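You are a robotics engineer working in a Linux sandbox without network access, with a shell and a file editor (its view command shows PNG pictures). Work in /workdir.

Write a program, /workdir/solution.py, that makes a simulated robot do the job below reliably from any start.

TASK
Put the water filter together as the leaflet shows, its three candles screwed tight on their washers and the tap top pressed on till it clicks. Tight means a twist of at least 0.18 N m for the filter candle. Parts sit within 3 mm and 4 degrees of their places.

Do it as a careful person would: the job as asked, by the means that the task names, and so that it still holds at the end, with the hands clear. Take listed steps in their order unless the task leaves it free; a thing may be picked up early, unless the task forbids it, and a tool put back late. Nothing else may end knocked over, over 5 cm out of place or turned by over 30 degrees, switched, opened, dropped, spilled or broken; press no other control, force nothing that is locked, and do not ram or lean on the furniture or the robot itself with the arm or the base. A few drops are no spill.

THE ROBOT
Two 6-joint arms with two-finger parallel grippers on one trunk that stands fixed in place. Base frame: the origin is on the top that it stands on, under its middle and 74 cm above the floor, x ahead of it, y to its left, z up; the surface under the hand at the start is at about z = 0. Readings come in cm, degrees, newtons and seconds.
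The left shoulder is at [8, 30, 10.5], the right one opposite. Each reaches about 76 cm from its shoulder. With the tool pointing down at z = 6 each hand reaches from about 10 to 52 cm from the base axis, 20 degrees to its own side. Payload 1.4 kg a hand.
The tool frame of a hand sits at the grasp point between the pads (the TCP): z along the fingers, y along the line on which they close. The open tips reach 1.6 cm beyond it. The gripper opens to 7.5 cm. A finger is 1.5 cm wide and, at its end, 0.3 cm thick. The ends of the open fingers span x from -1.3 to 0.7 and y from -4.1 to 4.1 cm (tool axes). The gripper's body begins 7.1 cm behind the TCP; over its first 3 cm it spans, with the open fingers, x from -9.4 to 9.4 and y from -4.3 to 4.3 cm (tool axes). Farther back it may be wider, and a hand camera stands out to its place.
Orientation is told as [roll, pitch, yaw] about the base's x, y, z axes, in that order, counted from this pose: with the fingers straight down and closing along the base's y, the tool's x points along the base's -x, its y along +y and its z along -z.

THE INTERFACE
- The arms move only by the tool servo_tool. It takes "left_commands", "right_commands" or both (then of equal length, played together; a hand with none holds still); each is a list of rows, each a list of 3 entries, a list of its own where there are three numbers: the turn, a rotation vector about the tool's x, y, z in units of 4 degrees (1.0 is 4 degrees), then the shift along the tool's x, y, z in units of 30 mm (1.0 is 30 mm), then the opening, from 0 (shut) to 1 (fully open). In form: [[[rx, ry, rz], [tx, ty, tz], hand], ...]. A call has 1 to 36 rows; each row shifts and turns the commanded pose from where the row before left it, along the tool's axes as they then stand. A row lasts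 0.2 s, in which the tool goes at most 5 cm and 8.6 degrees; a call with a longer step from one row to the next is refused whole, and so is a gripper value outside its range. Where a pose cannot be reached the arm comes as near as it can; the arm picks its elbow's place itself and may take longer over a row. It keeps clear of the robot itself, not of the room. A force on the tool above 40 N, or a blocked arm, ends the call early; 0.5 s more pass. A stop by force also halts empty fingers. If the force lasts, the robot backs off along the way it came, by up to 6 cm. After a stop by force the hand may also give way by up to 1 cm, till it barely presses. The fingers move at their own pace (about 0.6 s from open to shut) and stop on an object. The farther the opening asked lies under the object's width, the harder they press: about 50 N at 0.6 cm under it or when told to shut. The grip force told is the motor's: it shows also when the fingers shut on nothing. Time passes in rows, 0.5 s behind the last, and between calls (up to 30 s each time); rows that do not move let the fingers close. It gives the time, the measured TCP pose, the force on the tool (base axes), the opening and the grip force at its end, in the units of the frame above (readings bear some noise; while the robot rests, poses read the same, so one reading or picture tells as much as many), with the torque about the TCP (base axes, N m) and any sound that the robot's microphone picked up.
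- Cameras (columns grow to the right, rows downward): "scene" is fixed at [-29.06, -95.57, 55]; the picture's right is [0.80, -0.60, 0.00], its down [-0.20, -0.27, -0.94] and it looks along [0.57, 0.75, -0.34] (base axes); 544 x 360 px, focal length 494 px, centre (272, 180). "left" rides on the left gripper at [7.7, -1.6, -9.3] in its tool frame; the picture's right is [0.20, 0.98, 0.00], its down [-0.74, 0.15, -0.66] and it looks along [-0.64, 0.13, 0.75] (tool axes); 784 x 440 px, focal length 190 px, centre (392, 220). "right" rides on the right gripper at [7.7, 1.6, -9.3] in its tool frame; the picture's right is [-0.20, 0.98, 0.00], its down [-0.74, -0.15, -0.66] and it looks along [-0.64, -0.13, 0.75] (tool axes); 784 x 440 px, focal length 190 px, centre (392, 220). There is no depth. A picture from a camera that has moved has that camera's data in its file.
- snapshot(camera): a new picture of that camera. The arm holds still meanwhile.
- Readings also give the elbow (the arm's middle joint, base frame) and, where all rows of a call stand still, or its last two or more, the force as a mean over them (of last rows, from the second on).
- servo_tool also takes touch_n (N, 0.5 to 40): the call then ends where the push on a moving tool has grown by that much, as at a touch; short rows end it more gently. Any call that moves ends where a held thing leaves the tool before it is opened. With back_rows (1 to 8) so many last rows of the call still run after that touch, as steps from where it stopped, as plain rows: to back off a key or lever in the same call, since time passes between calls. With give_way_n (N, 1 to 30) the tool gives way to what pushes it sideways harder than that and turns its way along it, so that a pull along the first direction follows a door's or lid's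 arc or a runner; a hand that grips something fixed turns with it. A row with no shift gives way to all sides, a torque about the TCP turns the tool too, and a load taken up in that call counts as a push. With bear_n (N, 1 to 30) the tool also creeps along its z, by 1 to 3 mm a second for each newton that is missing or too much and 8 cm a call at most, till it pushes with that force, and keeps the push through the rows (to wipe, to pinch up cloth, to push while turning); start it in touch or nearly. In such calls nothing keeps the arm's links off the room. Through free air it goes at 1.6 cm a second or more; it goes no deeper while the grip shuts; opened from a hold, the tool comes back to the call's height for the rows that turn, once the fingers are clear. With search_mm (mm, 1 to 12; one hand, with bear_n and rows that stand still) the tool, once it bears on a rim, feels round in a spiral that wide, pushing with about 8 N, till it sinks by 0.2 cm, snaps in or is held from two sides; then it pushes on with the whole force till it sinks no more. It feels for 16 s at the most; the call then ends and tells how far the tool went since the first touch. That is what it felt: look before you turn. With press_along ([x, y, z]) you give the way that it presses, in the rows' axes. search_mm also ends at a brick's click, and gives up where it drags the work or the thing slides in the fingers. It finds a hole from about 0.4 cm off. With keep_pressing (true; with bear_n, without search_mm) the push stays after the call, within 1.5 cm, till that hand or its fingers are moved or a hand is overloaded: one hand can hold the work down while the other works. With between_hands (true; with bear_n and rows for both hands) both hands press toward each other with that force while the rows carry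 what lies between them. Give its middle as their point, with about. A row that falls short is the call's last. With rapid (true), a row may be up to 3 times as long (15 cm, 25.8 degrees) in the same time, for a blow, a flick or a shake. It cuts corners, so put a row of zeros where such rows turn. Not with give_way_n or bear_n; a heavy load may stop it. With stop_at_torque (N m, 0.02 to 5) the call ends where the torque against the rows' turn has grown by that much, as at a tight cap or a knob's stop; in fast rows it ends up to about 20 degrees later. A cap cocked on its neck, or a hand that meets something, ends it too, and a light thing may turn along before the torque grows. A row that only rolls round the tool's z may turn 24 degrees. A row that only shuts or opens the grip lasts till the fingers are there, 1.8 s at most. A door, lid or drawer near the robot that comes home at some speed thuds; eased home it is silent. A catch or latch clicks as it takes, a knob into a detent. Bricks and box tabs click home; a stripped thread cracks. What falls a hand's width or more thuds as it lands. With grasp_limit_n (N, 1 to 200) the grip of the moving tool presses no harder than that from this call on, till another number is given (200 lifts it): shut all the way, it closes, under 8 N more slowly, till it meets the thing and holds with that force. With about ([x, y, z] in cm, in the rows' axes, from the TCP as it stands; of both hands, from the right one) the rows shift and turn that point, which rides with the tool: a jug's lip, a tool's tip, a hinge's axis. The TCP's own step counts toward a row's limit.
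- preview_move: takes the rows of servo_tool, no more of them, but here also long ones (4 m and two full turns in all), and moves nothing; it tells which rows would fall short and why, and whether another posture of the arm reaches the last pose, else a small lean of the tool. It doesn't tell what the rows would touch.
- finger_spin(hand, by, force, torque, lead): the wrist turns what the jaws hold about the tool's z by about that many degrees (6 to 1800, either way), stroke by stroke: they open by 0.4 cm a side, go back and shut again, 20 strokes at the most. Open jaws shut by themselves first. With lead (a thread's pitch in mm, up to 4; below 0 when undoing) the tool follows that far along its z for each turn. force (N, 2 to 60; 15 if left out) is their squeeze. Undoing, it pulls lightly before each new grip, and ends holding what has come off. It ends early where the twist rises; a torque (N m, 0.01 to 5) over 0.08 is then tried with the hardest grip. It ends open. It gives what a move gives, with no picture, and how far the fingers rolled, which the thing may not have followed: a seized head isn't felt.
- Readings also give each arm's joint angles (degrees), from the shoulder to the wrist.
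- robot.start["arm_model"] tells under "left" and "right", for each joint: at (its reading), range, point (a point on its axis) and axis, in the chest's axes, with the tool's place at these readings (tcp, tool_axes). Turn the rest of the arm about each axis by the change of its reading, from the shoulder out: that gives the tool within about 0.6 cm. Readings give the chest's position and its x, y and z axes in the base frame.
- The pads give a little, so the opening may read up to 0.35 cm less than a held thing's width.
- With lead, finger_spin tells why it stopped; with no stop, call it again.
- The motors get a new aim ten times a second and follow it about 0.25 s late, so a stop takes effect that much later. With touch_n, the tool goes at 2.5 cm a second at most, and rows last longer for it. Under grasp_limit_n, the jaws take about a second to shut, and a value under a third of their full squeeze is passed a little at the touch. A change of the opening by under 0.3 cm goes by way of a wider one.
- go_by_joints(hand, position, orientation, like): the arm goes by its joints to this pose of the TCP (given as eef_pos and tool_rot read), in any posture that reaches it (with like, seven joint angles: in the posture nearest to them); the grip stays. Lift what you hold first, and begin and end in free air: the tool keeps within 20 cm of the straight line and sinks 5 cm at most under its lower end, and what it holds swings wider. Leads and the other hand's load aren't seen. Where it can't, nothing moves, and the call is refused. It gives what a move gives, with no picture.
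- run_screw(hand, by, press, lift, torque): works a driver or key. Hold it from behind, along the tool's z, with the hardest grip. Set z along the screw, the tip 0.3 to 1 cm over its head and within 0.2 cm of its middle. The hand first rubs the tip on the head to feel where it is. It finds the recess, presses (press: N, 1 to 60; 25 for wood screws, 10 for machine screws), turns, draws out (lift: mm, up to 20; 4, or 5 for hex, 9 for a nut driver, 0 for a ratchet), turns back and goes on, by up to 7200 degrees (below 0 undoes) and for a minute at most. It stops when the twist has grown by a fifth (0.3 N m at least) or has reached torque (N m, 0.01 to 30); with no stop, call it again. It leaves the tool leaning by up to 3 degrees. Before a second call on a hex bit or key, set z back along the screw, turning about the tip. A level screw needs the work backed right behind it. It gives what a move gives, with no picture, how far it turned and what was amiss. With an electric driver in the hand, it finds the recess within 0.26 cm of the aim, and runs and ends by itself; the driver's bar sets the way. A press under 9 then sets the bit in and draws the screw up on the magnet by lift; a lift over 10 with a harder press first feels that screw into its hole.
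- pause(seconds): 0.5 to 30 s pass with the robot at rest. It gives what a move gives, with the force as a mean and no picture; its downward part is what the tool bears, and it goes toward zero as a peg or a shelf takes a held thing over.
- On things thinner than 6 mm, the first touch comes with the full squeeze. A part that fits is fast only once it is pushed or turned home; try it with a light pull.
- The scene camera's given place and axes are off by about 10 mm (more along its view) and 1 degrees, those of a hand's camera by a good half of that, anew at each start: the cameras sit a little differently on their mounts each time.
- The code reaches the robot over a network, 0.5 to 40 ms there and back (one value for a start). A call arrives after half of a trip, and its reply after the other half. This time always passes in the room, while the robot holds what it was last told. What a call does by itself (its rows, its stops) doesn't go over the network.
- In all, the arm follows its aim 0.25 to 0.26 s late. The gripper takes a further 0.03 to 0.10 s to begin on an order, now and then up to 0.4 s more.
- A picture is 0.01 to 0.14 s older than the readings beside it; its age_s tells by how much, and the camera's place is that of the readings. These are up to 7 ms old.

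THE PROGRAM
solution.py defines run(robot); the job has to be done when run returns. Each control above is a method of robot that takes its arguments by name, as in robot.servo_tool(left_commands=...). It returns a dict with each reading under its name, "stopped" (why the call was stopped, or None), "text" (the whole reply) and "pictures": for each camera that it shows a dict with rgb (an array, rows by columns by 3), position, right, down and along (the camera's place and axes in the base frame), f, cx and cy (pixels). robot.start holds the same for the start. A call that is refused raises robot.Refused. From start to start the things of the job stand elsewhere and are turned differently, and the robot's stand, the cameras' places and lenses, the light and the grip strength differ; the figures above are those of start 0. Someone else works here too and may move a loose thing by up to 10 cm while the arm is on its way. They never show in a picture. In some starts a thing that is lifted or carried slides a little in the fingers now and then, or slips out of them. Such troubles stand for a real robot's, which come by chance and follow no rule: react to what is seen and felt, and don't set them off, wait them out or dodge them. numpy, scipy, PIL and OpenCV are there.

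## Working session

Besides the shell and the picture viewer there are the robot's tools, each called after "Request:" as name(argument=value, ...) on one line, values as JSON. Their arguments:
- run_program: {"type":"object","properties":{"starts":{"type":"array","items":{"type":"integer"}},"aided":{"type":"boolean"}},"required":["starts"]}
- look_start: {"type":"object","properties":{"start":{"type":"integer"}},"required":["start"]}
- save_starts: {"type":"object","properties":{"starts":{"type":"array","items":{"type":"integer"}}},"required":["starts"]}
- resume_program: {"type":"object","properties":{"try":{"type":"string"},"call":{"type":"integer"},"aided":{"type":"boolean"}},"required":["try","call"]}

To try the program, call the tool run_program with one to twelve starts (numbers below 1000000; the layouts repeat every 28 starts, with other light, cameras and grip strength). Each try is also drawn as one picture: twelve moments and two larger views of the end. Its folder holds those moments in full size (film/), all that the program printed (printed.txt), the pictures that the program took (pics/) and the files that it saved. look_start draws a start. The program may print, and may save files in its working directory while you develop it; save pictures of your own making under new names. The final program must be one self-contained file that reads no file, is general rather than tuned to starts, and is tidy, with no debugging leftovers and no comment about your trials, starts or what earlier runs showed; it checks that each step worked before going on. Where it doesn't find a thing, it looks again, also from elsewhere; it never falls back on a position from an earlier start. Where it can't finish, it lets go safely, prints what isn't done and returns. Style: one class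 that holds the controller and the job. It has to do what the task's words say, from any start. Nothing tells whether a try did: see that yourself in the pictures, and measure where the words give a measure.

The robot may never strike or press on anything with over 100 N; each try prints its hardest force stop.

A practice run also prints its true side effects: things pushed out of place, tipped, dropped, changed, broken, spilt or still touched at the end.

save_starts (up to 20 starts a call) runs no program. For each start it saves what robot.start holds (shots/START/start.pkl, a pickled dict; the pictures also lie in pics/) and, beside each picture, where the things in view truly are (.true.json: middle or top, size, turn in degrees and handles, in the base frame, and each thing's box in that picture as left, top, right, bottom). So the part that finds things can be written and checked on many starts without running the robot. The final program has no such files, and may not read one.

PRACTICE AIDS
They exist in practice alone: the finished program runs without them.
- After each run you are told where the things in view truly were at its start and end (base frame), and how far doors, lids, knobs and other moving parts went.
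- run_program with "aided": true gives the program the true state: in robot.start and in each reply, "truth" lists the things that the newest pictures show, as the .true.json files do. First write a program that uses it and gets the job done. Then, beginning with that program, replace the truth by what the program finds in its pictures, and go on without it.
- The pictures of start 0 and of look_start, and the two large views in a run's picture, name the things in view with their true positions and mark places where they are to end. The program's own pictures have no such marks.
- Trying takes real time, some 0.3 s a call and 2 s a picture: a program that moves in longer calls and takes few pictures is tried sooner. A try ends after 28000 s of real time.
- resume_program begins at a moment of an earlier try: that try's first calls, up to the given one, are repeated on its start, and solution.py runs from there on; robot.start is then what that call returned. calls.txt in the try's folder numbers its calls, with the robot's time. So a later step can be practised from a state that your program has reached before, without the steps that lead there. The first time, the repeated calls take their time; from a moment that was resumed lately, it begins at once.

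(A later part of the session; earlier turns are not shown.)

```bash
cd /workdir; cat src/c_vision.py src/d_class.py
```

```text
# ---------------------------------------------------------------- pictures of the parts

FAR = 999


def tone(rgb):
    """Brightness and two hues on a log scale, so that the light cancels out of their differences."""
    log = np.log(rgb + 12.0)
    return np.stack([log.mean(-1) * 0.45, log[..., 2] - log[..., 0], (log[..., 0] - log[..., 1]) * 0.6], -1)


def project(view, points):
    return points[..., :2] / np.maximum(points[..., 2:], 1e-3) * view.focal + view.centre


def rays_through(view, camera, pixels):
    return unit(np.c_[(pixels - view.centre) / view.focal, np.ones(len(pixels))]) @ camera[:3, :3].T


def sample(image, pixels, border=cv2.BORDER_REPLICATE):
    pixels = np.clip(pixels, -9, 9999).astype("f4")
    return cv2.remap(image, pixels[..., 0], pixels[..., 1], cv2.INTER_LINEAR, borderMode=border)


def unhidden(view, pixels):
    """Which pixels lie in the picture and off the hand."""
    return sample(view.free, pixels[None], cv2.BORDER_CONSTANT)[0] > 0.5


def opened(mask, size):
    """The mask without its specks and strips of less than this size."""
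    return cv2.morphologyEx(mask.astype("u1"), cv2.MORPH_OPEN, np.ones((size, size), "u1")) > 0


def sharpness(way, height):
    """From 0 to 1: how well a camera at this height shows the table that far off."""
    return np.clip((62 - np.hypot(way, height)) / 37, 0, 1) * np.clip(2.7 - way / height, 0, 1)


def band_normals(bands):
    along = unit(bands[:, 8:10] - bands[:, 6:8])
    return along[:, 1], -along[:, 0]


def band_hits(bands, eye, rays):
    """Both distances at which each ray meets each band, or infinity."""
    o = eye - bands[:, :3]
    oz, dz = (o * bands[:, 3:6]).sum(1), rays @ bands[:, 3:6].T
    A, B, C = 1 - dz * dz, rays @ o.T - dz * oz, (o * o).sum(1) - oz * oz
    nr, nz = band_normals(bands)
    e, g = nr * bands[:, 6] + nz * (bands[:, 7] - oz), nz * dz
    square = nr * nr * (B * B - A * C) + A * e * e + 2 * B * e * g + C * g * g
    root = abs(nr) * np.sqrt(np.maximum(square, 0))
    t = (np.array([-root, root]) - (nr * nr * B + e * g)) / (nr * nr * A - g * g + 1e-15)
    dr, dh = np.sqrt(np.maximum(A * t * t + 2 * B * t + C, 0)) - bands[:, 6], oz + t * dz - bands[:, 7]
    along, length = dh * nr - dr * nz, norm(bands[:, 8:10] - bands[:, 6:8], axis=1)
    hit = (square >= 0) & (t > 0) & (along >= 0) & (along <= length) & (abs(dr * nr + dh * nz) < 1e-3)
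    return np.where(hit, t, np.inf)


def render(view, camera, scene, pixels):
    """At each pixel: the colour, the depth, the scene's nearest entry (-1: none) and the clear walls before it."""
    eye, rays = camera[:3, 3], rays_through(view, camera, pixels)
    depth = -eye[2] / np.minimum(rays[:, 2], -1e-3)
    cells = (eye + depth[:, None] * rays)[None, :, 1::-1] - TABLE[0, 0, ::-1]
    arms = sample(view.arms, pixels[None].round())[0]
    paint = np.where((rays[:, 2] < -0.1) & (sample(view.table, cells)[0] > 0.5) & (arms == FAR), WOOD, WALL)
    depth, owner, panes = np.minimum(depth, arms), np.full(len(rays), -1), []
    for number, (kind, T) in enumerate(scene):
        centre, radius = bounding_ball(kind)
        way = apply(T, centre) - eye
        i = np.flatnonzero((way @ way - np.maximum(rays @ way, 0) ** 2) < radius ** 2)
        if not len(i):
            continue
        bands = SHAPES[kind]
        t, clear = band_hits(bands, apply(inv(T), eye), rays[i] @ T[:3, :3]), bands[:, 10] == CLEAR
        if clear.any():
            panes.append((number, i, t[:, :, clear]))
        t = np.where(clear, np.inf, t.min(0))
        nearer = t.min(1) < depth[i]
        i, t = i[nearer], t[nearer]
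        depth[i], paint[i], owner[i] = t.min(1), bands[t.argmin(1), 10], number
    layers = np.zeros(len(rays))
    for number, i, t in panes:
        crossed = (t < depth[i, None]).sum((0, 2))
        layers[i] += crossed
        owner[i[(crossed > 0) & (owner[i] < 0)]] = number
    through = TRANSMISSION ** layers[:, None]
    return through * COLOURS[paint] + (1 - through) * COLOURS[CLEAR], depth, owner, layers


def outline(bands, eye):
    """Points and tangents of the rims and sides that may show as edges from the eye."""
    nr, nz = band_normals(bands)
    joined = np.r_[False, abs(bands[:-1, [0, 1, 2, 8, 9]] - bands[1:, [0, 1, 2, 6, 7]]).sum(1) < 1e-9, False]
    points, tangents = [], []
    for i, band in enumerate(bands):
        origin, axis, (r0, z0, r1, z1) = band[:3], band[3:6], band[6:10]
        ez = (eye - origin) @ axis
        u = eye - origin - ez * axis
        er = norm(u) + 1e-9
        u = u / er
        v = axis[[1, 2, 0]] * u[[2, 0, 1]] - axis[[2, 0, 1]] * u[[1, 2, 0]]
        step, length = 0.02 * np.hypot(er, ez - z0), np.hypot(r1 - r0, z1 - z0)
        cosine = (nr[i] * r0 - nz[i] * (ez - z0)) / (nr[i] * er + 1e-12)
        if length > 0.4 and abs(cosine) < 1 and nr[i] > 0:
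            count = int(min(max(length / step, 2), 14))
            s = (np.arange(count)[:, None] + 0.5) / count
            for side in (-1, 1):
                w = cosine * u + side * np.sqrt(1 - cosine ** 2) * v
                points.append(origin + w * (r0 + s * (r1 - r0)) + axis * (z0 + s * (z1 - z0)))
                tangents.append(np.tile((w * (r1 - r0) + axis * (z1 - z0)) / length, (count, 1)))
        for r, z, shared in [(r0, z0, joined[i])] + [(r1, z1, False)] * (not joined[i + 1]):
            if r < 0.05:
                continue
            count = int(min(max(6.3 * r / step, 12), 64))
            a = (np.arange(count)[:, None] + 0.5) * 2 * np.pi / count
            if shared:
                this, last = (nr[k] * (er * np.cos(a[:, 0]) - r) + nz[k] * (ez - z) > 0 for k in (i, i - 1))
                a = a[(this != last) | (this & (bands[i - 1, 10] != band[10]))]
            points.append(origin + axis * z + r * (np.cos(a) * u + np.sin(a) * v))
            tangents.append(np.cos(a) * v - np.sin(a) * u)
    return np.vstack(points), np.vstack(tangents)


def expected_edges(view, camera, kind, T, others):
    """The part's visible edge points, with their normals and the jumps of tone across them."""
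    eye, M = camera[:3, 3], inv(camera) @ T
    points, tangents = outline(SHAPES[kind], apply(inv(T), eye))
    seen = apply(M, points)
    keep = (seen[:, 2] > 2) & unhidden(view, project(view, seen))
    if keep.sum() < 8:
        return None
    points, seen, pixels = points[keep], seen[keep], project(view, seen[keep])
    normals = unit(project(view, seen + 0.01 * tangents[keep] @ M[:3, :3].T) - pixels) @ [[0, 1], [-1, 0]]
    probes = pixels[:, None] + np.array([-1.5, -0.02, 0.02, 1.5])[:, None] * normals[:, None]
    colour, depth, _, layers = render(view, camera, [(kind, T)] + others, probes.reshape(-1, 2))
    tones = tone(colour).reshape(-1, 4, 3)
    before, size, after = norm(np.diff(tones, axis=1), axis=2).T
    layers, far = layers.reshape(-1, 4)[:, 1:3], norm(seen, axis=1) > 24
    keep = (size > 0.09) & (depth.reshape(-1, 4)[:, 1:3].max(1) > norm(seen, axis=1) - 0.1)
    beyond = (colour == COLOURS[WALL]).all(1).reshape(-1, 4)[:, 1:3]
    if kind == "tank":
        # From close by, its sides shine and show only against the table.
        keep &= far | (np.ptp(layers, axis=1) < 2) | ~beyond.any(1)
    else:
        # A clear wall bends the view of what is close behind it.
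        keep &= (before + after < 0.4 * size) & (far | (layers.min(1) == 0))
    # Beyond the bare table there may be anything: a window, a leaflet, an arm. The picture tells what.
    beyond &= kind != "tank"
    beside = sample(view.tone, pixels[:, None] + np.array([[-4], [4]]) * normals[:, None])
    beyond &= norm(beside - tones[:, 1:3], axis=2) > 0.1
    jumps = np.diff(np.where(beyond[..., None], beside, tones[:, 1:3]), axis=1)[:, 0]
    keep &= ~beyond.any(1) | (norm(jumps, axis=1) > 0.17)
    return Record(points=points[keep], normals=normals[keep], jumps=jumps[keep]) if keep.sum() >= 8 else None


def group_edges(view, camera, group, T, others):
    """Like expected_edges, for parts that sit together at these poses in the frame T."""
    scene, found = [(kind, T @ pose) for kind, pose in group], []
    for i, (_, pose) in enumerate(group):
        edges = expected_edges(view, camera, *scene[i], scene[:i] + scene[i + 1:] + others)
        found += [(apply(pose, edges.points), edges.normals, edges.jumps)] if edges else []
    return Record(**dict(zip(("points", "normals", "jumps"), map(np.vstack, zip(*found))))) if found else None


def pixel_motions(view, M, points):
    """Pixels of points in the frame M, and how they move with a small motion of that frame."""
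    seen = apply(M, points)
    slopes = (M[:2, :3] - (seen[:, :2] / seen[:, 2:])[:, :, None] * M[2, :3]) * view.focal / seen[:, 2, None, None]
    return project(view, seen), np.concatenate([slopes, np.cross(points[:, None], slopes)], -1)


def edge_strength(view, pixels, normals, jumps, half=1.2):
    """How much of each expected jump the picture shows at each of that edge's trial pixels."""
    step = sample(view.tone, pixels + half * normals[:, None]) - sample(view.tone, pixels - half * normals[:, None])
    size = norm(jumps, axis=1)[:, None]
    along = (step @ jumps[:, :, None])[..., 0] / size
    return (along - 0.35 * np.sqrt(np.maximum(np.einsum("ijk,ijk->ij", step, step) - along ** 2, 0))) / size


def edge_offsets(view, pixels, edges, reach):
    """How far along its normal each edge really lies, and whether it was found."""
    trials, normals = np.arange(-reach, reach + 0.1, 0.5), edges.normals[:, None]
    strength = edge_strength(view, pixels[:, None] + trials[:, None] * normals, edges.normals, edges.jumps)
    best = (strength * (1 - 0.4 * (trials / reach) ** 2)).argmax(1)
    found = (strength[np.arange(len(best)), best] > 0.2) & (best > 0) & (best < len(trials) - 1)
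    offsets, window = trials[best], np.arange(-2, 2.1, 0.5)
    for _ in range(2):
        line = sample(view.rgb, pixels[:, None] + (offsets[:, None] + window)[..., None] * normals)
        rise = (line[:, -2:] - line[:, :2]).sum(1)
        weights = np.maximum((np.diff(line, axis=1) * rise[:, None]).sum(-1), 0) ** 2 + 1e-6
        offsets = offsets + np.clip(weights @ (window[1:] - 0.25) / weights.sum(1), -0.7, 0.7)
    return offsets, found


def coarse_motion(view, M, edges, prior):
    """The small motion, out of those that the prior allows, that best lays the edges on the picture."""
    few = np.linspace(0, len(edges.points) - 1, min(len(edges.points), 64)).astype(int)
    pixels, motions = pixel_motions(view, M, edges.points[few])
    normals, root = edges.normals[few], np.linalg.cholesky(prior + 1e-12 * np.eye(6))
    _, sizes, ways = np.linalg.svd((normals[:, None] @ motions)[:, 0] @ root / np.sqrt(len(few)), full_matrices=False)
    step = 1.0
    while np.prod(2 * (3 * sizes // step) + 1) > 5000:
        step *= 1.15
    trials = grid(*[np.arange(-(3 * s // step), 3 * s // step + 1) * step / max(s, 1e-6) for s in sizes])
    trials = trials[norm(trials, axis=1) < 3.5]
    moves = trials @ ways @ root.T
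    strength = edge_strength(view, pixels[:, None] + (motions @ moves.T).swapaxes(1, 2), normals,
                             edges.jumps[few], 1.2 * step)
    return moves[(np.clip(strength, -0.1, 0.5).mean(0) - 0.004 * (trials ** 2).sum(1)).argmax()], step


def fit_edges(view, M, edges_at, prior):
    """Fits a model, expected at the pose M in the camera, to the picture.

    Gives its small motion, the information that the picture holds on that (matrix and
    vector), the number of edge points and the share of them that agree, and the same two
    for the marks: those points that show how the model is turned about its z.
    """
    edges = edges_at(np.eye(4))
    if edges is None:
        return None
    motion, step = coarse_motion(view, M, edges, prior)
    for reach in (1.5 + 1.5 * round(step), 3, 2):
        if reach > 2 and motion.any():
            edges = edges_at(as_pose(motion))
            if edges is None:
                return None
        pixels, motions = pixel_motions(view, M @ as_pose(motion), edges.points)
        rows = (edges.normals[:, None] @ motions)[:, 0]
        offsets, found = edge_offsets(view, pixels, edges, reach)
        wanted, blur = offsets + rows @ motion, np.hypot(0.55, 0.025 * norm(rows[:, :3], axis=1))
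        for _ in range(4):
            weights = found / (1 + ((wanted - rows @ motion) * 3 / reach) ** 2) / blur ** 2
            matrix, vector = rows.T @ (rows * weights[:, None]), rows.T @ (weights * wanted)
            motion = prior @ solve(np.eye(6) + matrix @ prior, vector)
    agree = found & (abs(wanted - rows @ motion) < 1.6 * blur)
    marks = abs(rows[:, 5]) > 1.5 * norm(rows[:, :3], axis=1)
    return Record(motion=motion, matrix=matrix, vector=vector, count=len(rows), marks=marks.sum(),
                  misfit=np.where(found, np.minimum(abs(wanted - rows @ motion), 2), 2).mean(),
                  share=agree.sum() / (len(rows) + found.sum()) * 2,
                  marks_share=agree[marks].sum() / (marks.sum() + found[marks].sum() + 1e-9) * 2)


def explains_better(loose, plain, held):
    """Whether a fit that allows for a mishap is so much better than the plain one that there has been one."""
    if held and loose.count > 0.8 * plain.count and loose.misfit < plain.misfit - 0.22:
        return True
    least = max(min(0.7 + 0.025 * held * loose.surprise, 0.92), plain.share + (-0.03 if plain.surprise > 12 else 0.15))
    return loose.count > 0.6 * plain.count and loose.share > least


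def best_turn(view, camera, kind, T, others):
    """The turn about its axis with which a part's off-centre features match the picture best."""
    support, fine = {0: 0}, np.arange(-5, 5.0)
    for yaw in range(0, PERIODS[kind], 10):
        M = inv(camera) @ T @ turn(2, yaw)
        edges = expected_edges(view, camera, kind, camera @ M, others)
        if edges:
            rows = (edges.normals[:, None] @ pixel_motions(view, M, edges.points)[1])[:, 0]
            marks = abs(rows[:, 5]) > 1.5 * norm(rows[:, :3], axis=1)
            if marks.any():
                pixels = project(view, apply(M @ turn(2, fine), edges.points[marks])).swapaxes(0, 1)
                strength = edge_strength(view, pixels, edges.normals[marks], edges.jumps[marks], 2)
                support.update(zip(yaw + fine, (np.clip(strength, -0.1, 0.5) - 0.12).sum(0)))
    return max(support, key=support.get)


def finger_edges(view, mount, gap):
    """The dark outline of the fingers, for the camera at this mount."""
    pieces = finger_pieces(gap)
    corners = project(view, apply(inv(mount), pieces)).astype("f4")
    hulls = [cv2.convexHull(c, returnPoints=False)[:, 0] for c in corners]
    points, normals = [], []
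    for piece, corner, hull in zip(pieces, corners, hulls):
        for a, b in zip(hull, np.roll(hull, -1)):
            normal = unit((corner[b] - corner[a])[::-1] * [1, -1])
            normal *= np.sign(normal @ (corner[a] - corner.mean(0)))
            count = int(norm(corner[b] - corner[a]) / 3) + 1
            for point in piece[a] + (np.arange(count)[:, None] + 0.5) / count * (piece[b] - piece[a]):
                outside = project(view, apply(inv(mount), point)) + normal
                if point[2] > -4.3 and outside[1] < view.centre[1] + 56 and all(
                        cv2.pointPolygonTest(c[h], tuple(outside), False) < 0 for c, h in zip(corners, hulls)):
                    points.append(point)
                    normals.append(normal)
    if len(points) < 8:
        return None
    return Record(points=np.array(points), normals=np.array(normals), jumps=np.tile([0.4, 0, 0], (len(points), 1)))


# ---------------------------------------------------------------- the job

class Setback(Exception):
    """A step did not work out; the graver that is, the less often it is tried again."""

    def __init__(self, message, gravity=1, regrip=False):
        super().__init__(message)
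        self.gravity, self.regrip = gravity, regrip


STRAY = 13  # How far from where it was a lost part is first looked for.
ARM_ERRORS = 48
STATE_SIZE = 2 * (ARM_ERRORS + 6) + 6 * sum(COUNTS.values())


class FilterAssembly:
    """Estimates the scene, moves the arms and does the steps of the leaflet."""

    def __init__(self, robot):
        self.robot, self.reply, self.heard = robot, robot.start, ""
        self.covariance = np.zeros((STATE_SIZE, STATE_SIZE))
        self.arms, self.parts, self.sightings, self.round = {}, [], [], 0
        for number, hand in enumerate(SIDES):
            at, picture = number * (ARM_ERRORS + 6), robot.start["pictures"][hand]
            read = self.read_pose(hand)
            lens = shift(*picture["position"])
            lens[:3, :3] = Rotation.from_matrix(np.c_[picture["right"], picture["down"], picture["along"]]).as_matrix()
            camera = Record(parent=hand, pose=inv(read) @ lens, at=at + ARM_ERRORS, found=False)
            self.arms[hand] = Record(at=at, errors=np.zeros(ARM_ERRORS), camera=camera, aim=read, trim=np.zeros(6),
                                     q=joint_angles(hand, read), slack=np.zeros(6), gap=FULL_GAP, held=None,
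                                     hold=None, refused=np.zeros((0, 6)), stumbles=[], casts=np.ones((20, 3)))
            self.covariance[at:at + 36, at:at + 36] = np.diag(JOINT_ERRORS.ravel() ** 2)
            for block, prior in ((36, spread(0.4, 0.8)), (42, spread(0.3, 1.5)), (ARM_ERRORS, spread([0.4, 0.4, 0.7], 0.45))):
                self.loosen(Record(at=at + block), prior)
        self.footprints, self.coverage = np.zeros(TABLE.shape[:2], bool), np.zeros(TABLE.shape[:2])
        self.table = (TABLE[..., 0] < 76).astype("f4")
        self.wall, self.clutter, self.room, self.sought, self.stray = None, None, None, [], FAR
        self.rng = np.random.default_rng(0)

    # ------------------------------------------------------------ the estimate

    def read_pose(self, hand):
        roll, pitch, yaw = self.reply[hand + "_tool_rot"]
        return shift(*self.reply[hand + "_eef_pos"]) @ turn(2, yaw) @ turn(1, pitch) @ turn(0, roll) @ DOWN

    def true_frames(self, hand, q, slack=0):
        """Where the joints and the tool really are when the joints read q."""
        errors = self.arms[hand].errors
        foot = shoulder(hand) @ as_pose(errors[36:42]) @ inv(shoulder(hand))
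        frames = link_frames(hand, q + (joint_error_terms(hand, q, slack) * errors[:36].reshape(6, 6)).sum(-2))
        frames[6] = frames[6] @ as_pose(errors[42:])
        return [foot @ T for T in frames]

    def joints_for(self, hand, T):
        """The joint readings at which the tool really is at T."""
        read = T
        for _ in range(2):
            q = joint_angles(hand, read)
            read = link_frames(hand, q)[6] @ inv(self.true_frames(hand, q)[6]) @ T
        return joint_angles(hand, read)

    def locate(self, node):
        """Pose of a hand, camera or part (None: the room), and its small motion by the state's errors."""
        if node is None:
            return np.eye(4), np.zeros((6, STATE_SIZE))
        if not isinstance(node, str):
            T, J = self.locate(node.parent)
            T = T @ node.pose
            J[:, node.at:node.at + 6] += adjoint(T)
            return T, J
        arm, J = self.arms[node], np.zeros((6, STATE_SIZE))
        frames = self.true_frames(node, arm.q, arm.slack)
        by_joints = joint_twists(frames).T[:, None] * joint_error_terms(node, arm.q, arm.slack)
        J[:, arm.at:arm.at + ARM_ERRORS] = np.c_[by_joints.reshape(6, 36), adjoint(shoulder(node)), adjoint(frames[6])]
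        return frames[6], J

    def pose(self, node):
        return self.locate(node)[0]

    def relative(self, node, origin):
        """Like locate, but seen from another node, with the small motion in the node's own frame."""
        (T, J), (T0, J0) = self.locate(node), self.locate(origin)
        return inv(T0) @ T, adjoint(inv(T)) @ (J - J0)

    def learn(self, J, matrix, vector):
        """Kalman update with information on the small motion J @ errors."""
        PJ = self.covariance @ J.T
        gain = PJ @ inv(np.eye(len(J)) + matrix @ J @ PJ)
        step = gain @ vector
        self.covariance -= gain @ matrix @ PJ.T
        self.covariance = (self.covariance + self.covariance.T) / 2
        for arm in self.arms.values():
            arm.errors += step[arm.at:arm.at + ARM_ERRORS]
        for node in self.parts + [arm.camera for arm in self.arms.values()]:
            node.pose = node.pose @ as_pose(step[node.at:node.at + 6])

    def loosen(self, node, covariance):
        self.covariance[node.at:node.at + 6, node.at:node.at + 6] += covariance

    def put(self, part, parent, pose, covariance):
        """Forgets what was known of a part's pose and starts from this one."""
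        part.parent, part.pose, part.missed = parent, pose, 0
        self.covariance[part.at:part.at + 6], self.covariance[:, part.at:part.at + 6] = 0, 0
        self.loosen(part, covariance)

    def attach(self, part, parent):
        """From now on the part moves with this parent."""
        part.pose, J = self.relative(part, parent)
        A = np.eye(STATE_SIZE)
        A[part.at:part.at + 6] = J
        part.parent, self.covariance = parent, A @ self.covariance @ A.T

    def take_reading(self, reply, hand, path):
        """Follows an arm that was led along these joint angles and has come to rest."""
        self.reply, self.heard, arm = reply, self.heard + (reply.get("heard") or ""), self.arms[hand]
        q = joint_angles(hand, self.read_pose(hand))
        if abs(q - arm.q).max() > 0.15 or len(path) > 2:
            for change in np.diff([arm.q, *path[:-2], q], axis=0):
                arm.slack = np.clip(arm.slack + change / 0.3, -1, 1)
            kept, drift = 0.9 * np.exp(-abs(q - arm.q).max() / 25), slice(arm.at + 30, arm.at + 36)
            arm.errors[30:36] *= kept
            self.covariance[drift] *= kept
            self.covariance[:, drift] *= kept
            self.covariance[drift, drift] += (1 - kept ** 2) * np.diag(JOINT_DRIFT ** 2)
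        arm.q = q

    def all_of(self, kind):
        return [part for part in self.parts if part.kind == kind]
```

```bash
cd /workdir; cat src/e_seeing.py
```

```text
    # ------------------------------------------------------------ seeing

    def make_view(self, hand, picture):
        """Prepares a picture, with its exposure evened out, and its colour cast as far as the table top tells it."""
        view = Record(hand=hand, rgb=picture["rgb"].astype("f4"), focal=picture["f"], table=self.table,
                      centre=np.array([picture["cx"], picture["cy"]]) - 0.5)
        self.mask_robot(view)
        arm, pixels = self.arms[hand], grid(*[np.arange(9.0, n, 22) for n in view.free.shape[::-1]])
        camera, pixels = self.pose(arm.camera), pixels[unhidden(view, pixels)]
        expected, depth, _, _ = render(view, camera, self.scene(), pixels)
        seen, near = sample(view.rgb, pixels[None])[0] + 1, (expected != COLOURS[WALL]).any(1)
        gains, points = expected.sum(1) / seen.sum(1), camera[:3, 3] + depth[:, None] * rays_through(view, camera, pixels)
        mid_table = (expected == COLOURS[WOOD]).all(1) & (abs(points[:, :2] - [30, 0]) < [20, 40]).all(1)
        casts = (expected / seen / gains[:, None])[mid_table]
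        arm.casts = np.vstack([arm.casts, casts[abs(casts - 1).max(1) < 0.16]])[:5000]
        view.rgb *= np.median(arm.casts, 0) * np.clip(np.nanmedian(gains[near] if near.sum() > 60 else gains), 0.75, 2)
        view.tone = cv2.GaussianBlur(tone(view.rgb).astype("f4"), (0, 0), 0.6)
        return view

    def mask_robot(self, view):
        """Marks the pixels that this hand leaves free, and how far off an arm may show in them."""
        mount, mask = self.arms[view.hand].camera.pose, np.zeros(view.rgb.shape[:2], "u1")
        body = grid([-8, 1], [-4.5, 4.5], [-6.2, -12])
        roots = [np.vstack([piece, piece[4:] * [1, 1, 0] - [0, 0, 7]])
                 for piece in finger_pieces(self.reply[view.hand + "_finger_gap"])[1::2]]
        for piece in [body, *roots, *finger_pieces(self.reply[view.hand + "_finger_gap"])]:
            corners = project(view, apply(inv(mount), piece))
            cv2.fillConvexPoly(mask, cv2.convexHull(corners.round().astype("i4")), 1)
        view.free = cv2.erode(1 - mask, np.ones((7, 7), "u1"), borderValue=0).astype("f4")
        self.arms[view.hand].sight = Record(focal=view.focal, centre=view.centre, free=view.free)
        spheres = np.vstack([POLE_SPHERES] + [self.arm_spheres(hand, arm.q, hand != view.hand)
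                                              for hand, arm in self.arms.items()])
        rays = rays_through(view, np.eye(4), grid(*map(np.arange, np.array(mask.shape[::-1]) // 4)) * 4 + 1.5)
        centres = apply(inv(self.pose(self.arms[view.hand].camera)), spheres[:, :3])
        outside = (centres ** 2).sum(1) - (spheres[:, 3] + 1) ** 2
        along, outside = rays @ centres[outside > 0].T, outside[outside > 0]
        depth = np.where(along > np.sqrt(outside), along - np.sqrt(abs(along ** 2 - outside)), FAR).min(1)
        view.arms = depth.reshape(mask.shape[1] // 4, -1).T.repeat(4, 0).repeat(4, 1).astype("f4")

    def scene(self, *without):
        return [(part.kind, self.pose(part)) for part in self.parts if part not in without]

    def find_mount(self, view):
        """Finds where the camera sits on the hand, from the outline of the fingers; at first, from many guesses."""
        camera, gap = self.arms[view.hand].camera, self.reply[view.hand + "_finger_gap"]
        M, J = self.relative(view.hand, camera)

        def fit_from(guess):
            start = M @ shift(*guess)
            return fit_edges(view, start, lambda D: finger_edges(view, inv(start @ D), gap), J @ self.covariance @ J.T)
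        guesses = grid(*[[0] if camera.found else [-1, 0, 1]] * 3)
        fit, guess = min(zip(map(fit_from, guesses), guesses), key=lambda tried: tried[0].misfit if tried[0] else 9)
        self.note("mount", view.hand, fit, guess)
        if fit and fit.share > 0.72:
            soften, camera.found = inv(np.eye(6) + fit.matrix @ spread(0.02, 0.2)), True
            self.learn(J, soften @ fit.matrix, soften @ (fit.vector + fit.matrix[:, :3] @ guess))
            self.mask_robot(view)

    def fit_part(self, view, part, doubt=0, riders=()):
        """Fits a part, with any that ride on it, where the estimate expects it, give or take the doubt.

        Gives None if too little of it is in view.
        """
        camera = self.arms[view.hand].camera
        (M, J), C, others = self.relative(part, camera), self.pose(camera), self.scene(part, *riders)
        group = [(member.kind, inv(self.pose(part)) @ self.pose(member)) for member in (part, *riders)]
        centre, radius = bounding_ball(part.kind)
        way = apply(inv(M), np.zeros(3)) - centre
        if apply(M, centre)[2] < 0.2 * norm(way) - radius or norm(way) > 50 + 6 * radius:
            return None
        blur = (0.012 + 0.0008 * norm(way)) * (1.5 if part.kind == "tank" else 1)
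        noise = spread(blur, blur / radius / DEG)
        noise[:3, :3] += np.outer(way, way) * (blur / SOLIDS[part.kind][0, 3]) ** 2
        noise = adjoint(shift(*centre)) @ noise @ adjoint(shift(*centre)).T
        prior = J @ self.covariance @ J.T + noise + doubt
        fit = fit_edges(view, M, lambda D: group_edges(view, C, group, C @ M @ D, others), prior)
        if fit:
            soften = inv(np.eye(6) + fit.matrix @ noise)
            fit.J, fit.matrix, fit.vector = J, soften @ fit.matrix, soften @ fit.vector
            fit.pose, fit.surprise = C @ M @ as_pose(fit.motion), fit.motion @ solve(prior, fit.motion)
            fit.colours = self.colour_share(view, C, part.kind, fit.pose, others)
            fit.askew = part.kind in PERIODS and fit.marks >= 10 and fit.marks_share < 0.45
            fit.good = fit.share > 0.6 and fit.colours > 0.6 and fit.surprise < 30 and not fit.askew
            fit.absent = fit.share < (0.3 if part.parent or part.kind == "base" else 0.45) or fit.colours < 0.45
        return fit

    def colour_share(self, view, camera, kind, T, others):
        """The share of a part's pixels that have the hue that they should."""
        centre, radius = bounding_ball(kind)
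        around = grid(*[np.linspace(-radius, radius, 20)] * 2, [0])
        pixels = project(view, apply(inv(camera) @ T, centre) + around)
        pixels = pixels[unhidden(view, pixels)]
        if len(pixels):
            colour, _, owner, _ = render(view, camera, [(kind, T)] + others, pixels)
            own = (owner == 0) & np.isfinite(colour[:, 0])
            if own.any():
                off = sample(view.tone, pixels[None, own])[0] - tone(colour[own])
                off[:, 0] *= np.where(off[:, 0] < 0, 0.5, 0.7)
                return (norm(off, axis=1) < 0.3 + 0.3 * abs(tone(colour[own])[:, 1])).mean()
        return 1.0

    def mishap(self, part):
        """How far a part may have slid in the fingers, been nudged on the table or missed its seat."""
        if isinstance(part.parent, str):
            pinch, by_wall = adjoint(inv(part.pose) @ PINCH), HOLDS[part.kind].radius > 0
            slide = 0.12 if by_wall else 0.5
            return pinch @ spread([slide, 0.05, slide], [1.5, 6, 1.5]) @ pinch.T + by_wall * spread([0, 0, 0.5], 0)
        return spread(0.6, [10, 10, 5]) if part.parent else on_level(part.kind, part.pose, 0.7, 5)

    def follow_part(self, view, part):
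        """Brings a part up to date, allowing for a mishap if that explains the picture better."""
        fit = self.fit_part(view, part)
        near = norm(self.pose(part)[:3, 3] - self.pose(view.hand)[:3, 3]) < 16 + SOLIDS[part.kind][0, 3]
        held = isinstance(part.parent, str)
        if fit and near and not part.seat and (not fit.good or fit.surprise > 12 or held and fit.share < 0.8):
            other = self.fit_part(view, part, self.mishap(part))
            enough = other and (held or other.count > 7 * SOLIDS[part.kind][0, 3])
            if enough and other.good and explains_better(other, fit, held):
                self.note("mishap", part, fit, other)
                self.loosen(part, self.mishap(part))
                fit, part.upset = other, part.upset or not part.parent
        if fit and fit.good:
            self.learn(fit.J, fit.matrix, fit.vector)
        return fit

    def follow_stack(self, view, base):
        """Looks for all that has been put together, as one, round where it was."""
        for shifts, degrees in ((1, 5), (2, 8), (4, 12)):
            doubt = on_level("base", base.pose, shifts, degrees)
            fit = self.fit_part(view, base, doubt, [part for part in self.parts if part.seat])
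            self.note("try", view, base, shifts, fit)
            if fit and fit.good and fit.count > 100 and fit.share > 0.68:
                self.loosen(base, doubt)
                self.learn(fit.J, fit.matrix, fit.vector)
                base.missed = 0
                return

    def whole(self, part):
        """What has been put together counts as the base."""
        return self.all_of("base")[0] if part.seat else part

    def look(self, hand, picture=None):
        """Takes a picture and brings the parts in it up to date; view.fits tells how each fitted."""
        view = self.make_view(hand, picture or self.robot.snapshot(camera=hand)["pictures"][hand])
        if not self.arms[hand].held and (len(self.sightings) < 12 or not self.arms[hand].camera.found):
            self.find_mount(view)
        order = sorted(self.parts, key=lambda p: -SOLIDS[p.kind][0, 3] + 5 * (p.kind == "tank"))
        view.fits = {part.at: self.follow_part(view, part) for part in order}
        for part in self.parts:
            fits = [view.fits[p.at] for p in self.parts if self.whole(p) is part and view.fits[p.at]]
            total, good = sum(fit.count for fit in fits), sum(fit.count for fit in fits if fit.good)
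            if good > (0.5 if part.missed else 0.2) * total:
                part.missed = 0
            elif sum(fit.count for fit in fits if fit.absent or fit.askew) > max(0.7 * total, 3 * SOLIDS[part.kind][0, 3]):
                part.missed, part.upset = part.missed + 1, True
        for base in self.lost("base") if any(part.seat for part in self.parts) else []:
            self.follow_stack(view, base)
        if len(self.parts) < sum(COUNTS.values()) or any(part.missed and not part.parent for part in self.parts):
            self.detect(view)
        self.note("look", hand, view)
        return view

    def colour_masks(self, view):
        """Pictures of where each colour shows, off the robot and the known parts."""
        bright, blue, red = np.moveaxis(view.tone, -1, 0)
        wood = (blue < -0.2) & (blue > -0.75) & (red > 0.045) & (red < 0.25)
        level, warmth = (np.median(bright[wood]), np.percentile(red[wood], 70)) if wood.any() else (2.0, 0.14)
        masks = {"wood": wood, "surely wood": wood & (red > 0.62 * warmth),
                 "red": (red > 0.35) & (blue + 1.9 * red > -0.15), "blue": blue > 0.5,
                 "black": (bright < level - 0.13) & (abs(blue - 0.05) < 0.25),
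                 "white": (bright > level + 0.06) & (abs(blue) < 0.2) & (red < 0.045),
                 "cream": (bright > level - 0.02) & (blue > -0.36) & (blue < 0.05) & (red < 0.55 * warmth),
                 "pale": (bright > level + 0.1) & (blue > -0.2) & (blue < 0.55),
                 "tinted": (blue > -0.1) & (blue < 0.5) & (abs(bright - level) < 0.18)}
        known, to_camera = np.zeros(wood.shape, "u1"), inv(self.pose(self.arms[view.hand].camera))
        circle = turn(2, np.arange(0, 360, 20))[:, :3, 0]
        for part in self.parts:
            for x, y, _, radius, *heights in SOLIDS[part.kind] if not self.whole(part).missed else []:
                seen = apply(to_camera @ self.pose(part), np.vstack([circle * radius + [x, y, z] for z in heights]))
                if seen[:, 2].min() > 0.5:
                    cv2.fillConvexPoly(known, cv2.convexHull(project(view, seen).round().astype("i4")), 1)
        masks["open"] = (view.free > 0) & (view.arms == FAR) & (known == 0)
        return {name: (mask & masks["open"]).astype("f4") for name, mask in masks.items()}

    def from_above(self, view, camera, image, cells, height):
        seen = apply(inv(camera), np.dstack([cells, np.full(cells.shape[:2], height)]))
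        return sample(image, project(view, seen), cv2.BORDER_CONSTANT)

    def likely_places(self, view, masks, mark):
        """Places on the table where the picture shows something like this mark."""
        colour, height, inner, outer = mark
        step, camera = np.clip(outer / 4, 0.3, 1), self.pose(self.arms[view.hand].camera)
        xs, ys = np.arange(-3, 74, step), np.arange(-55, 85, step)
        cells = grid(xs, ys).reshape(len(xs), len(ys), 2)
        radii = np.hypot(*np.meshgrid(*[np.arange(-7 - outer // step, 8 + outer // step) * step] * 2))
        ring, around = (radii >= inner) & (radii <= outer), (radii > 1.3 * outer) & (radii < 1.3 * outer + 3 * step)
        kernel = ring / ring.sum() - 0.8 * around / around.sum()
        score = cv2.filter2D(self.from_above(view, camera, masks[colour], cells, height), -1, kernel)
        score[norm(cells - camera[:2, 3], axis=-1) > min(2.5 * (camera[2, 3] - height), 35 + 4 * outer)] = 0
        if outer < 3:
            # The drawings on the leaflet look like small parts.
            score *= sample(view.table, cells[..., ::-1] - TABLE[0, 0, ::-1]) > 0
        for _ in range(5 if outer < 3 else 3):
            best = np.unravel_index(score.argmax(), score.shape)
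            if score[best] < 0.3:
                return
            yield cells[best]
            score[norm(cells - cells[best], axis=-1) < max(1.2 * outer, 3)] = 0

    def try_rest(self, view, part, centre, rest, shifts, degrees=6):
        """Fits a part that rests like this on the table, where its middle shows in line with the centre."""
        way = centre - self.pose(self.arms[view.hand].camera)[:3, 3]
        place = centre + way * (middle(part.kind, rest)[2] - centre[2]) * way[2] / (way[2] ** 2 + 9)
        T = shift(*(place - middle(part.kind, rest))[:2], 0) @ rest
        self.put(part, None, T, on_level(part.kind, T, shifts, degrees * lies(T) + 2 * (degrees > 0)))
        return self.fit_part(view, part)

    def try_place(self, view, part, place, fallen):
        """Fits a part that may stand about here, turned any way, or rest in any way if it may have fallen."""
        slack = 0.3 + 0.15 * MARKS[part.kind][3] * (2 if part.kind == "tank" else 1) + 0.2 * fallen
        centre = np.r_[place, (FALLEN_MARKS if fallen else MARKS)[part.kind][1]]
        if fallen:
            fits = [(self.try_rest(view, part, centre, rest, slack), rest) for rest in rests(part.kind)]
        else:
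            fits = [(self.try_rest(view, part, np.r_[place, bounding_ball(part.kind)[0][2]], np.eye(4), slack, 0), np.eye(4))]
        fit, rest = max(fits, key=lambda tried: tried[0].colours - tried[0].misfit + 0.1 * np.log(tried[0].count)
                        + 0.05 * stands(tried[1]) if tried[0] else -9)
        if not fit or fit.share < 0.4:
            return None
        if part.kind in PERIODS:
            camera = self.pose(self.arms[view.hand].camera)
            rest = turn(2, heading(fit.pose[:2, 0]) + best_turn(view, camera, part.kind, fit.pose, self.scene(part)))
        fit = self.try_rest(view, part, middle(part.kind, fit.pose), rest, 0.5)
        if not fit or part.kind in PERIODS and (fit.marks < 14 or fit.marks_share < 0.62):
            return None
        return fit

    def adopt(self, part, fit):
        """Takes the pose of a part on the table from this fit alone."""
        self.loosen(part, on_level(part.kind, part.pose, 20, 20 * lies(part.pose)))
        self.learn(fit.J, fit.matrix, fit.vector)

    def lost(self, kind):
        return [part for part in self.all_of(kind) if part.missed and not part.parent]

    def detect(self, view):
        """Searches a picture for the parts that are not known, or not where they were."""
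        masks = self.colour_masks(view)
        for kind, mark in [*MARKS.items(), *FALLEN_MARKS.items()]:
            fallen = mark is not MARKS[kind]
            for place in self.likely_places(view, masks, mark) if not fallen or self.round else []:
                lost = self.lost(kind)
                if len(self.all_of(kind)) == COUNTS[kind] and not lost:
                    break
                if any(norm(place - ring[:2]) < ring[3] + SOLIDS[kind][0, 3] - 0.5
                       for p in self.parts if not p.parent and p not in lost for ring in solids(p.kind, p.pose)[:2]):
                    continue
                near = min(lost, key=lambda p: norm(p.pose[:2, 3] - place), default=None)
                if near and norm(near.pose[:2, 3] - place) > self.stray:
                    near = None
                if not near and len(self.all_of(kind)) == COUNTS[kind]:
                    continue
                free = set(range(2 * (ARM_ERRORS + 6), STATE_SIZE, 6)) - {p.at for p in self.parts}
                part = near or Record(kind=kind, at=min(free), seat=None, upset=self.round > 0, fell=False, tight=False)
                before = dict(vars(part)), self.covariance.copy()
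                fit = self.try_place(view, part, place, fallen)
                self.note("try", view, part, place, fit)
                if fit and fit.good and min(fit.share, fit.colours) > 0.7 and fit.count > 9 + 0.7 * MARKS[kind][3] ** 2:
                    self.parts += [] if near else [part]
                    self.adopt(part, fit)
                    view.fits[part.at] = fit
                    masks = self.colour_masks(view)
                else:
                    vars(part).update(before[0])
                    self.covariance = before[1]

    def note(self, *what):
        pass

    def scan(self, hand, picture=None):
        """Looks, and keeps what the picture tells of the room."""
        view, arm = self.look(hand, picture), self.arms[hand]
        masks, camera = self.colour_masks(view), self.pose(arm.camera)
        self.sightings.append(Record(hand=hand, q=arm.q, round=self.round, focal=view.focal, centre=view.centre,
                                     wood=masks["wood"], surely=masks["surely wood"], open=masks["open"]))
        shown = self.from_above(view, camera, masks["open"], TABLE, 0) > 0.9
        shown = shown * sharpness(norm(TABLE - camera[:2, 3], axis=-1), camera[2, 3])
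        self.coverage = np.maximum(self.coverage, shown)
        self.map_room()
        return view

    def map_room(self):
        """Finds the side wall, and the heights of whatever else hides the table top."""
        levels = [0, 3, 6, 10, 15, 20]
        bare, shown, votes = np.zeros((len(levels), *TABLE.shape[:2]), bool), 0, 0
        for view in self.sightings:
            camera = self.true_frames(view.hand, view.q)[6] @ self.arms[view.hand].camera.pose
            near = norm(TABLE - camera[:2, 3], axis=-1) < 3 * camera[2, 3]
            shown = shown + (near & (self.from_above(view, camera, view.open, TABLE, 0) > 0.9))
            votes = votes + near * self.from_above(view, camera, view.surely - 0.5 * view.open, TABLE, 0)
            for i, level in enumerate(levels):
                bare[i] |= near & (self.from_above(view, camera, view.wood, TABLE, level) > 0.9)
        for part in self.parts:
            for x, y, _, radius, *_ in solids(part.kind, part.pose)[:3] if part.parent is None else []:
                self.footprints |= norm(TABLE - (x, y), axis=-1) < radius + 2.5
        bare[0] = opened(bare[0], 2)
        if not self.round:
            self.wall = 40 + votes[15:75, TABLE[0, :, 1] >= 40].sum(0).cumsum().argmax()
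        unknown = ~bare[0] & ~self.footprints & (TABLE[..., 0] > 15) & (TABLE[..., 1] < self.wall - 2)
        hidden = opened(unknown & (shown > 0), 5)
        # What cannot be seen over, like the leaflet, is taken to lean back from its foot.
        slope = np.zeros(hidden.shape)
        for i in range(1, len(slope)):
            slope[i] = (slope[i - 1] + 1.55) * hidden[i]
        if self.round:
            slope = np.minimum(slope, self.clutter)
            self.table = ((slope == 0) & (TABLE < (76, self.wall)).all(-1)).astype("f4")
        else:
            slope = np.maximum(slope, 18 * opened(unknown, 9))
        self.clutter = np.minimum(slope, np.where(bare.any(0), np.take(levels, bare.argmax(0)), 30))
        self.room = None
```

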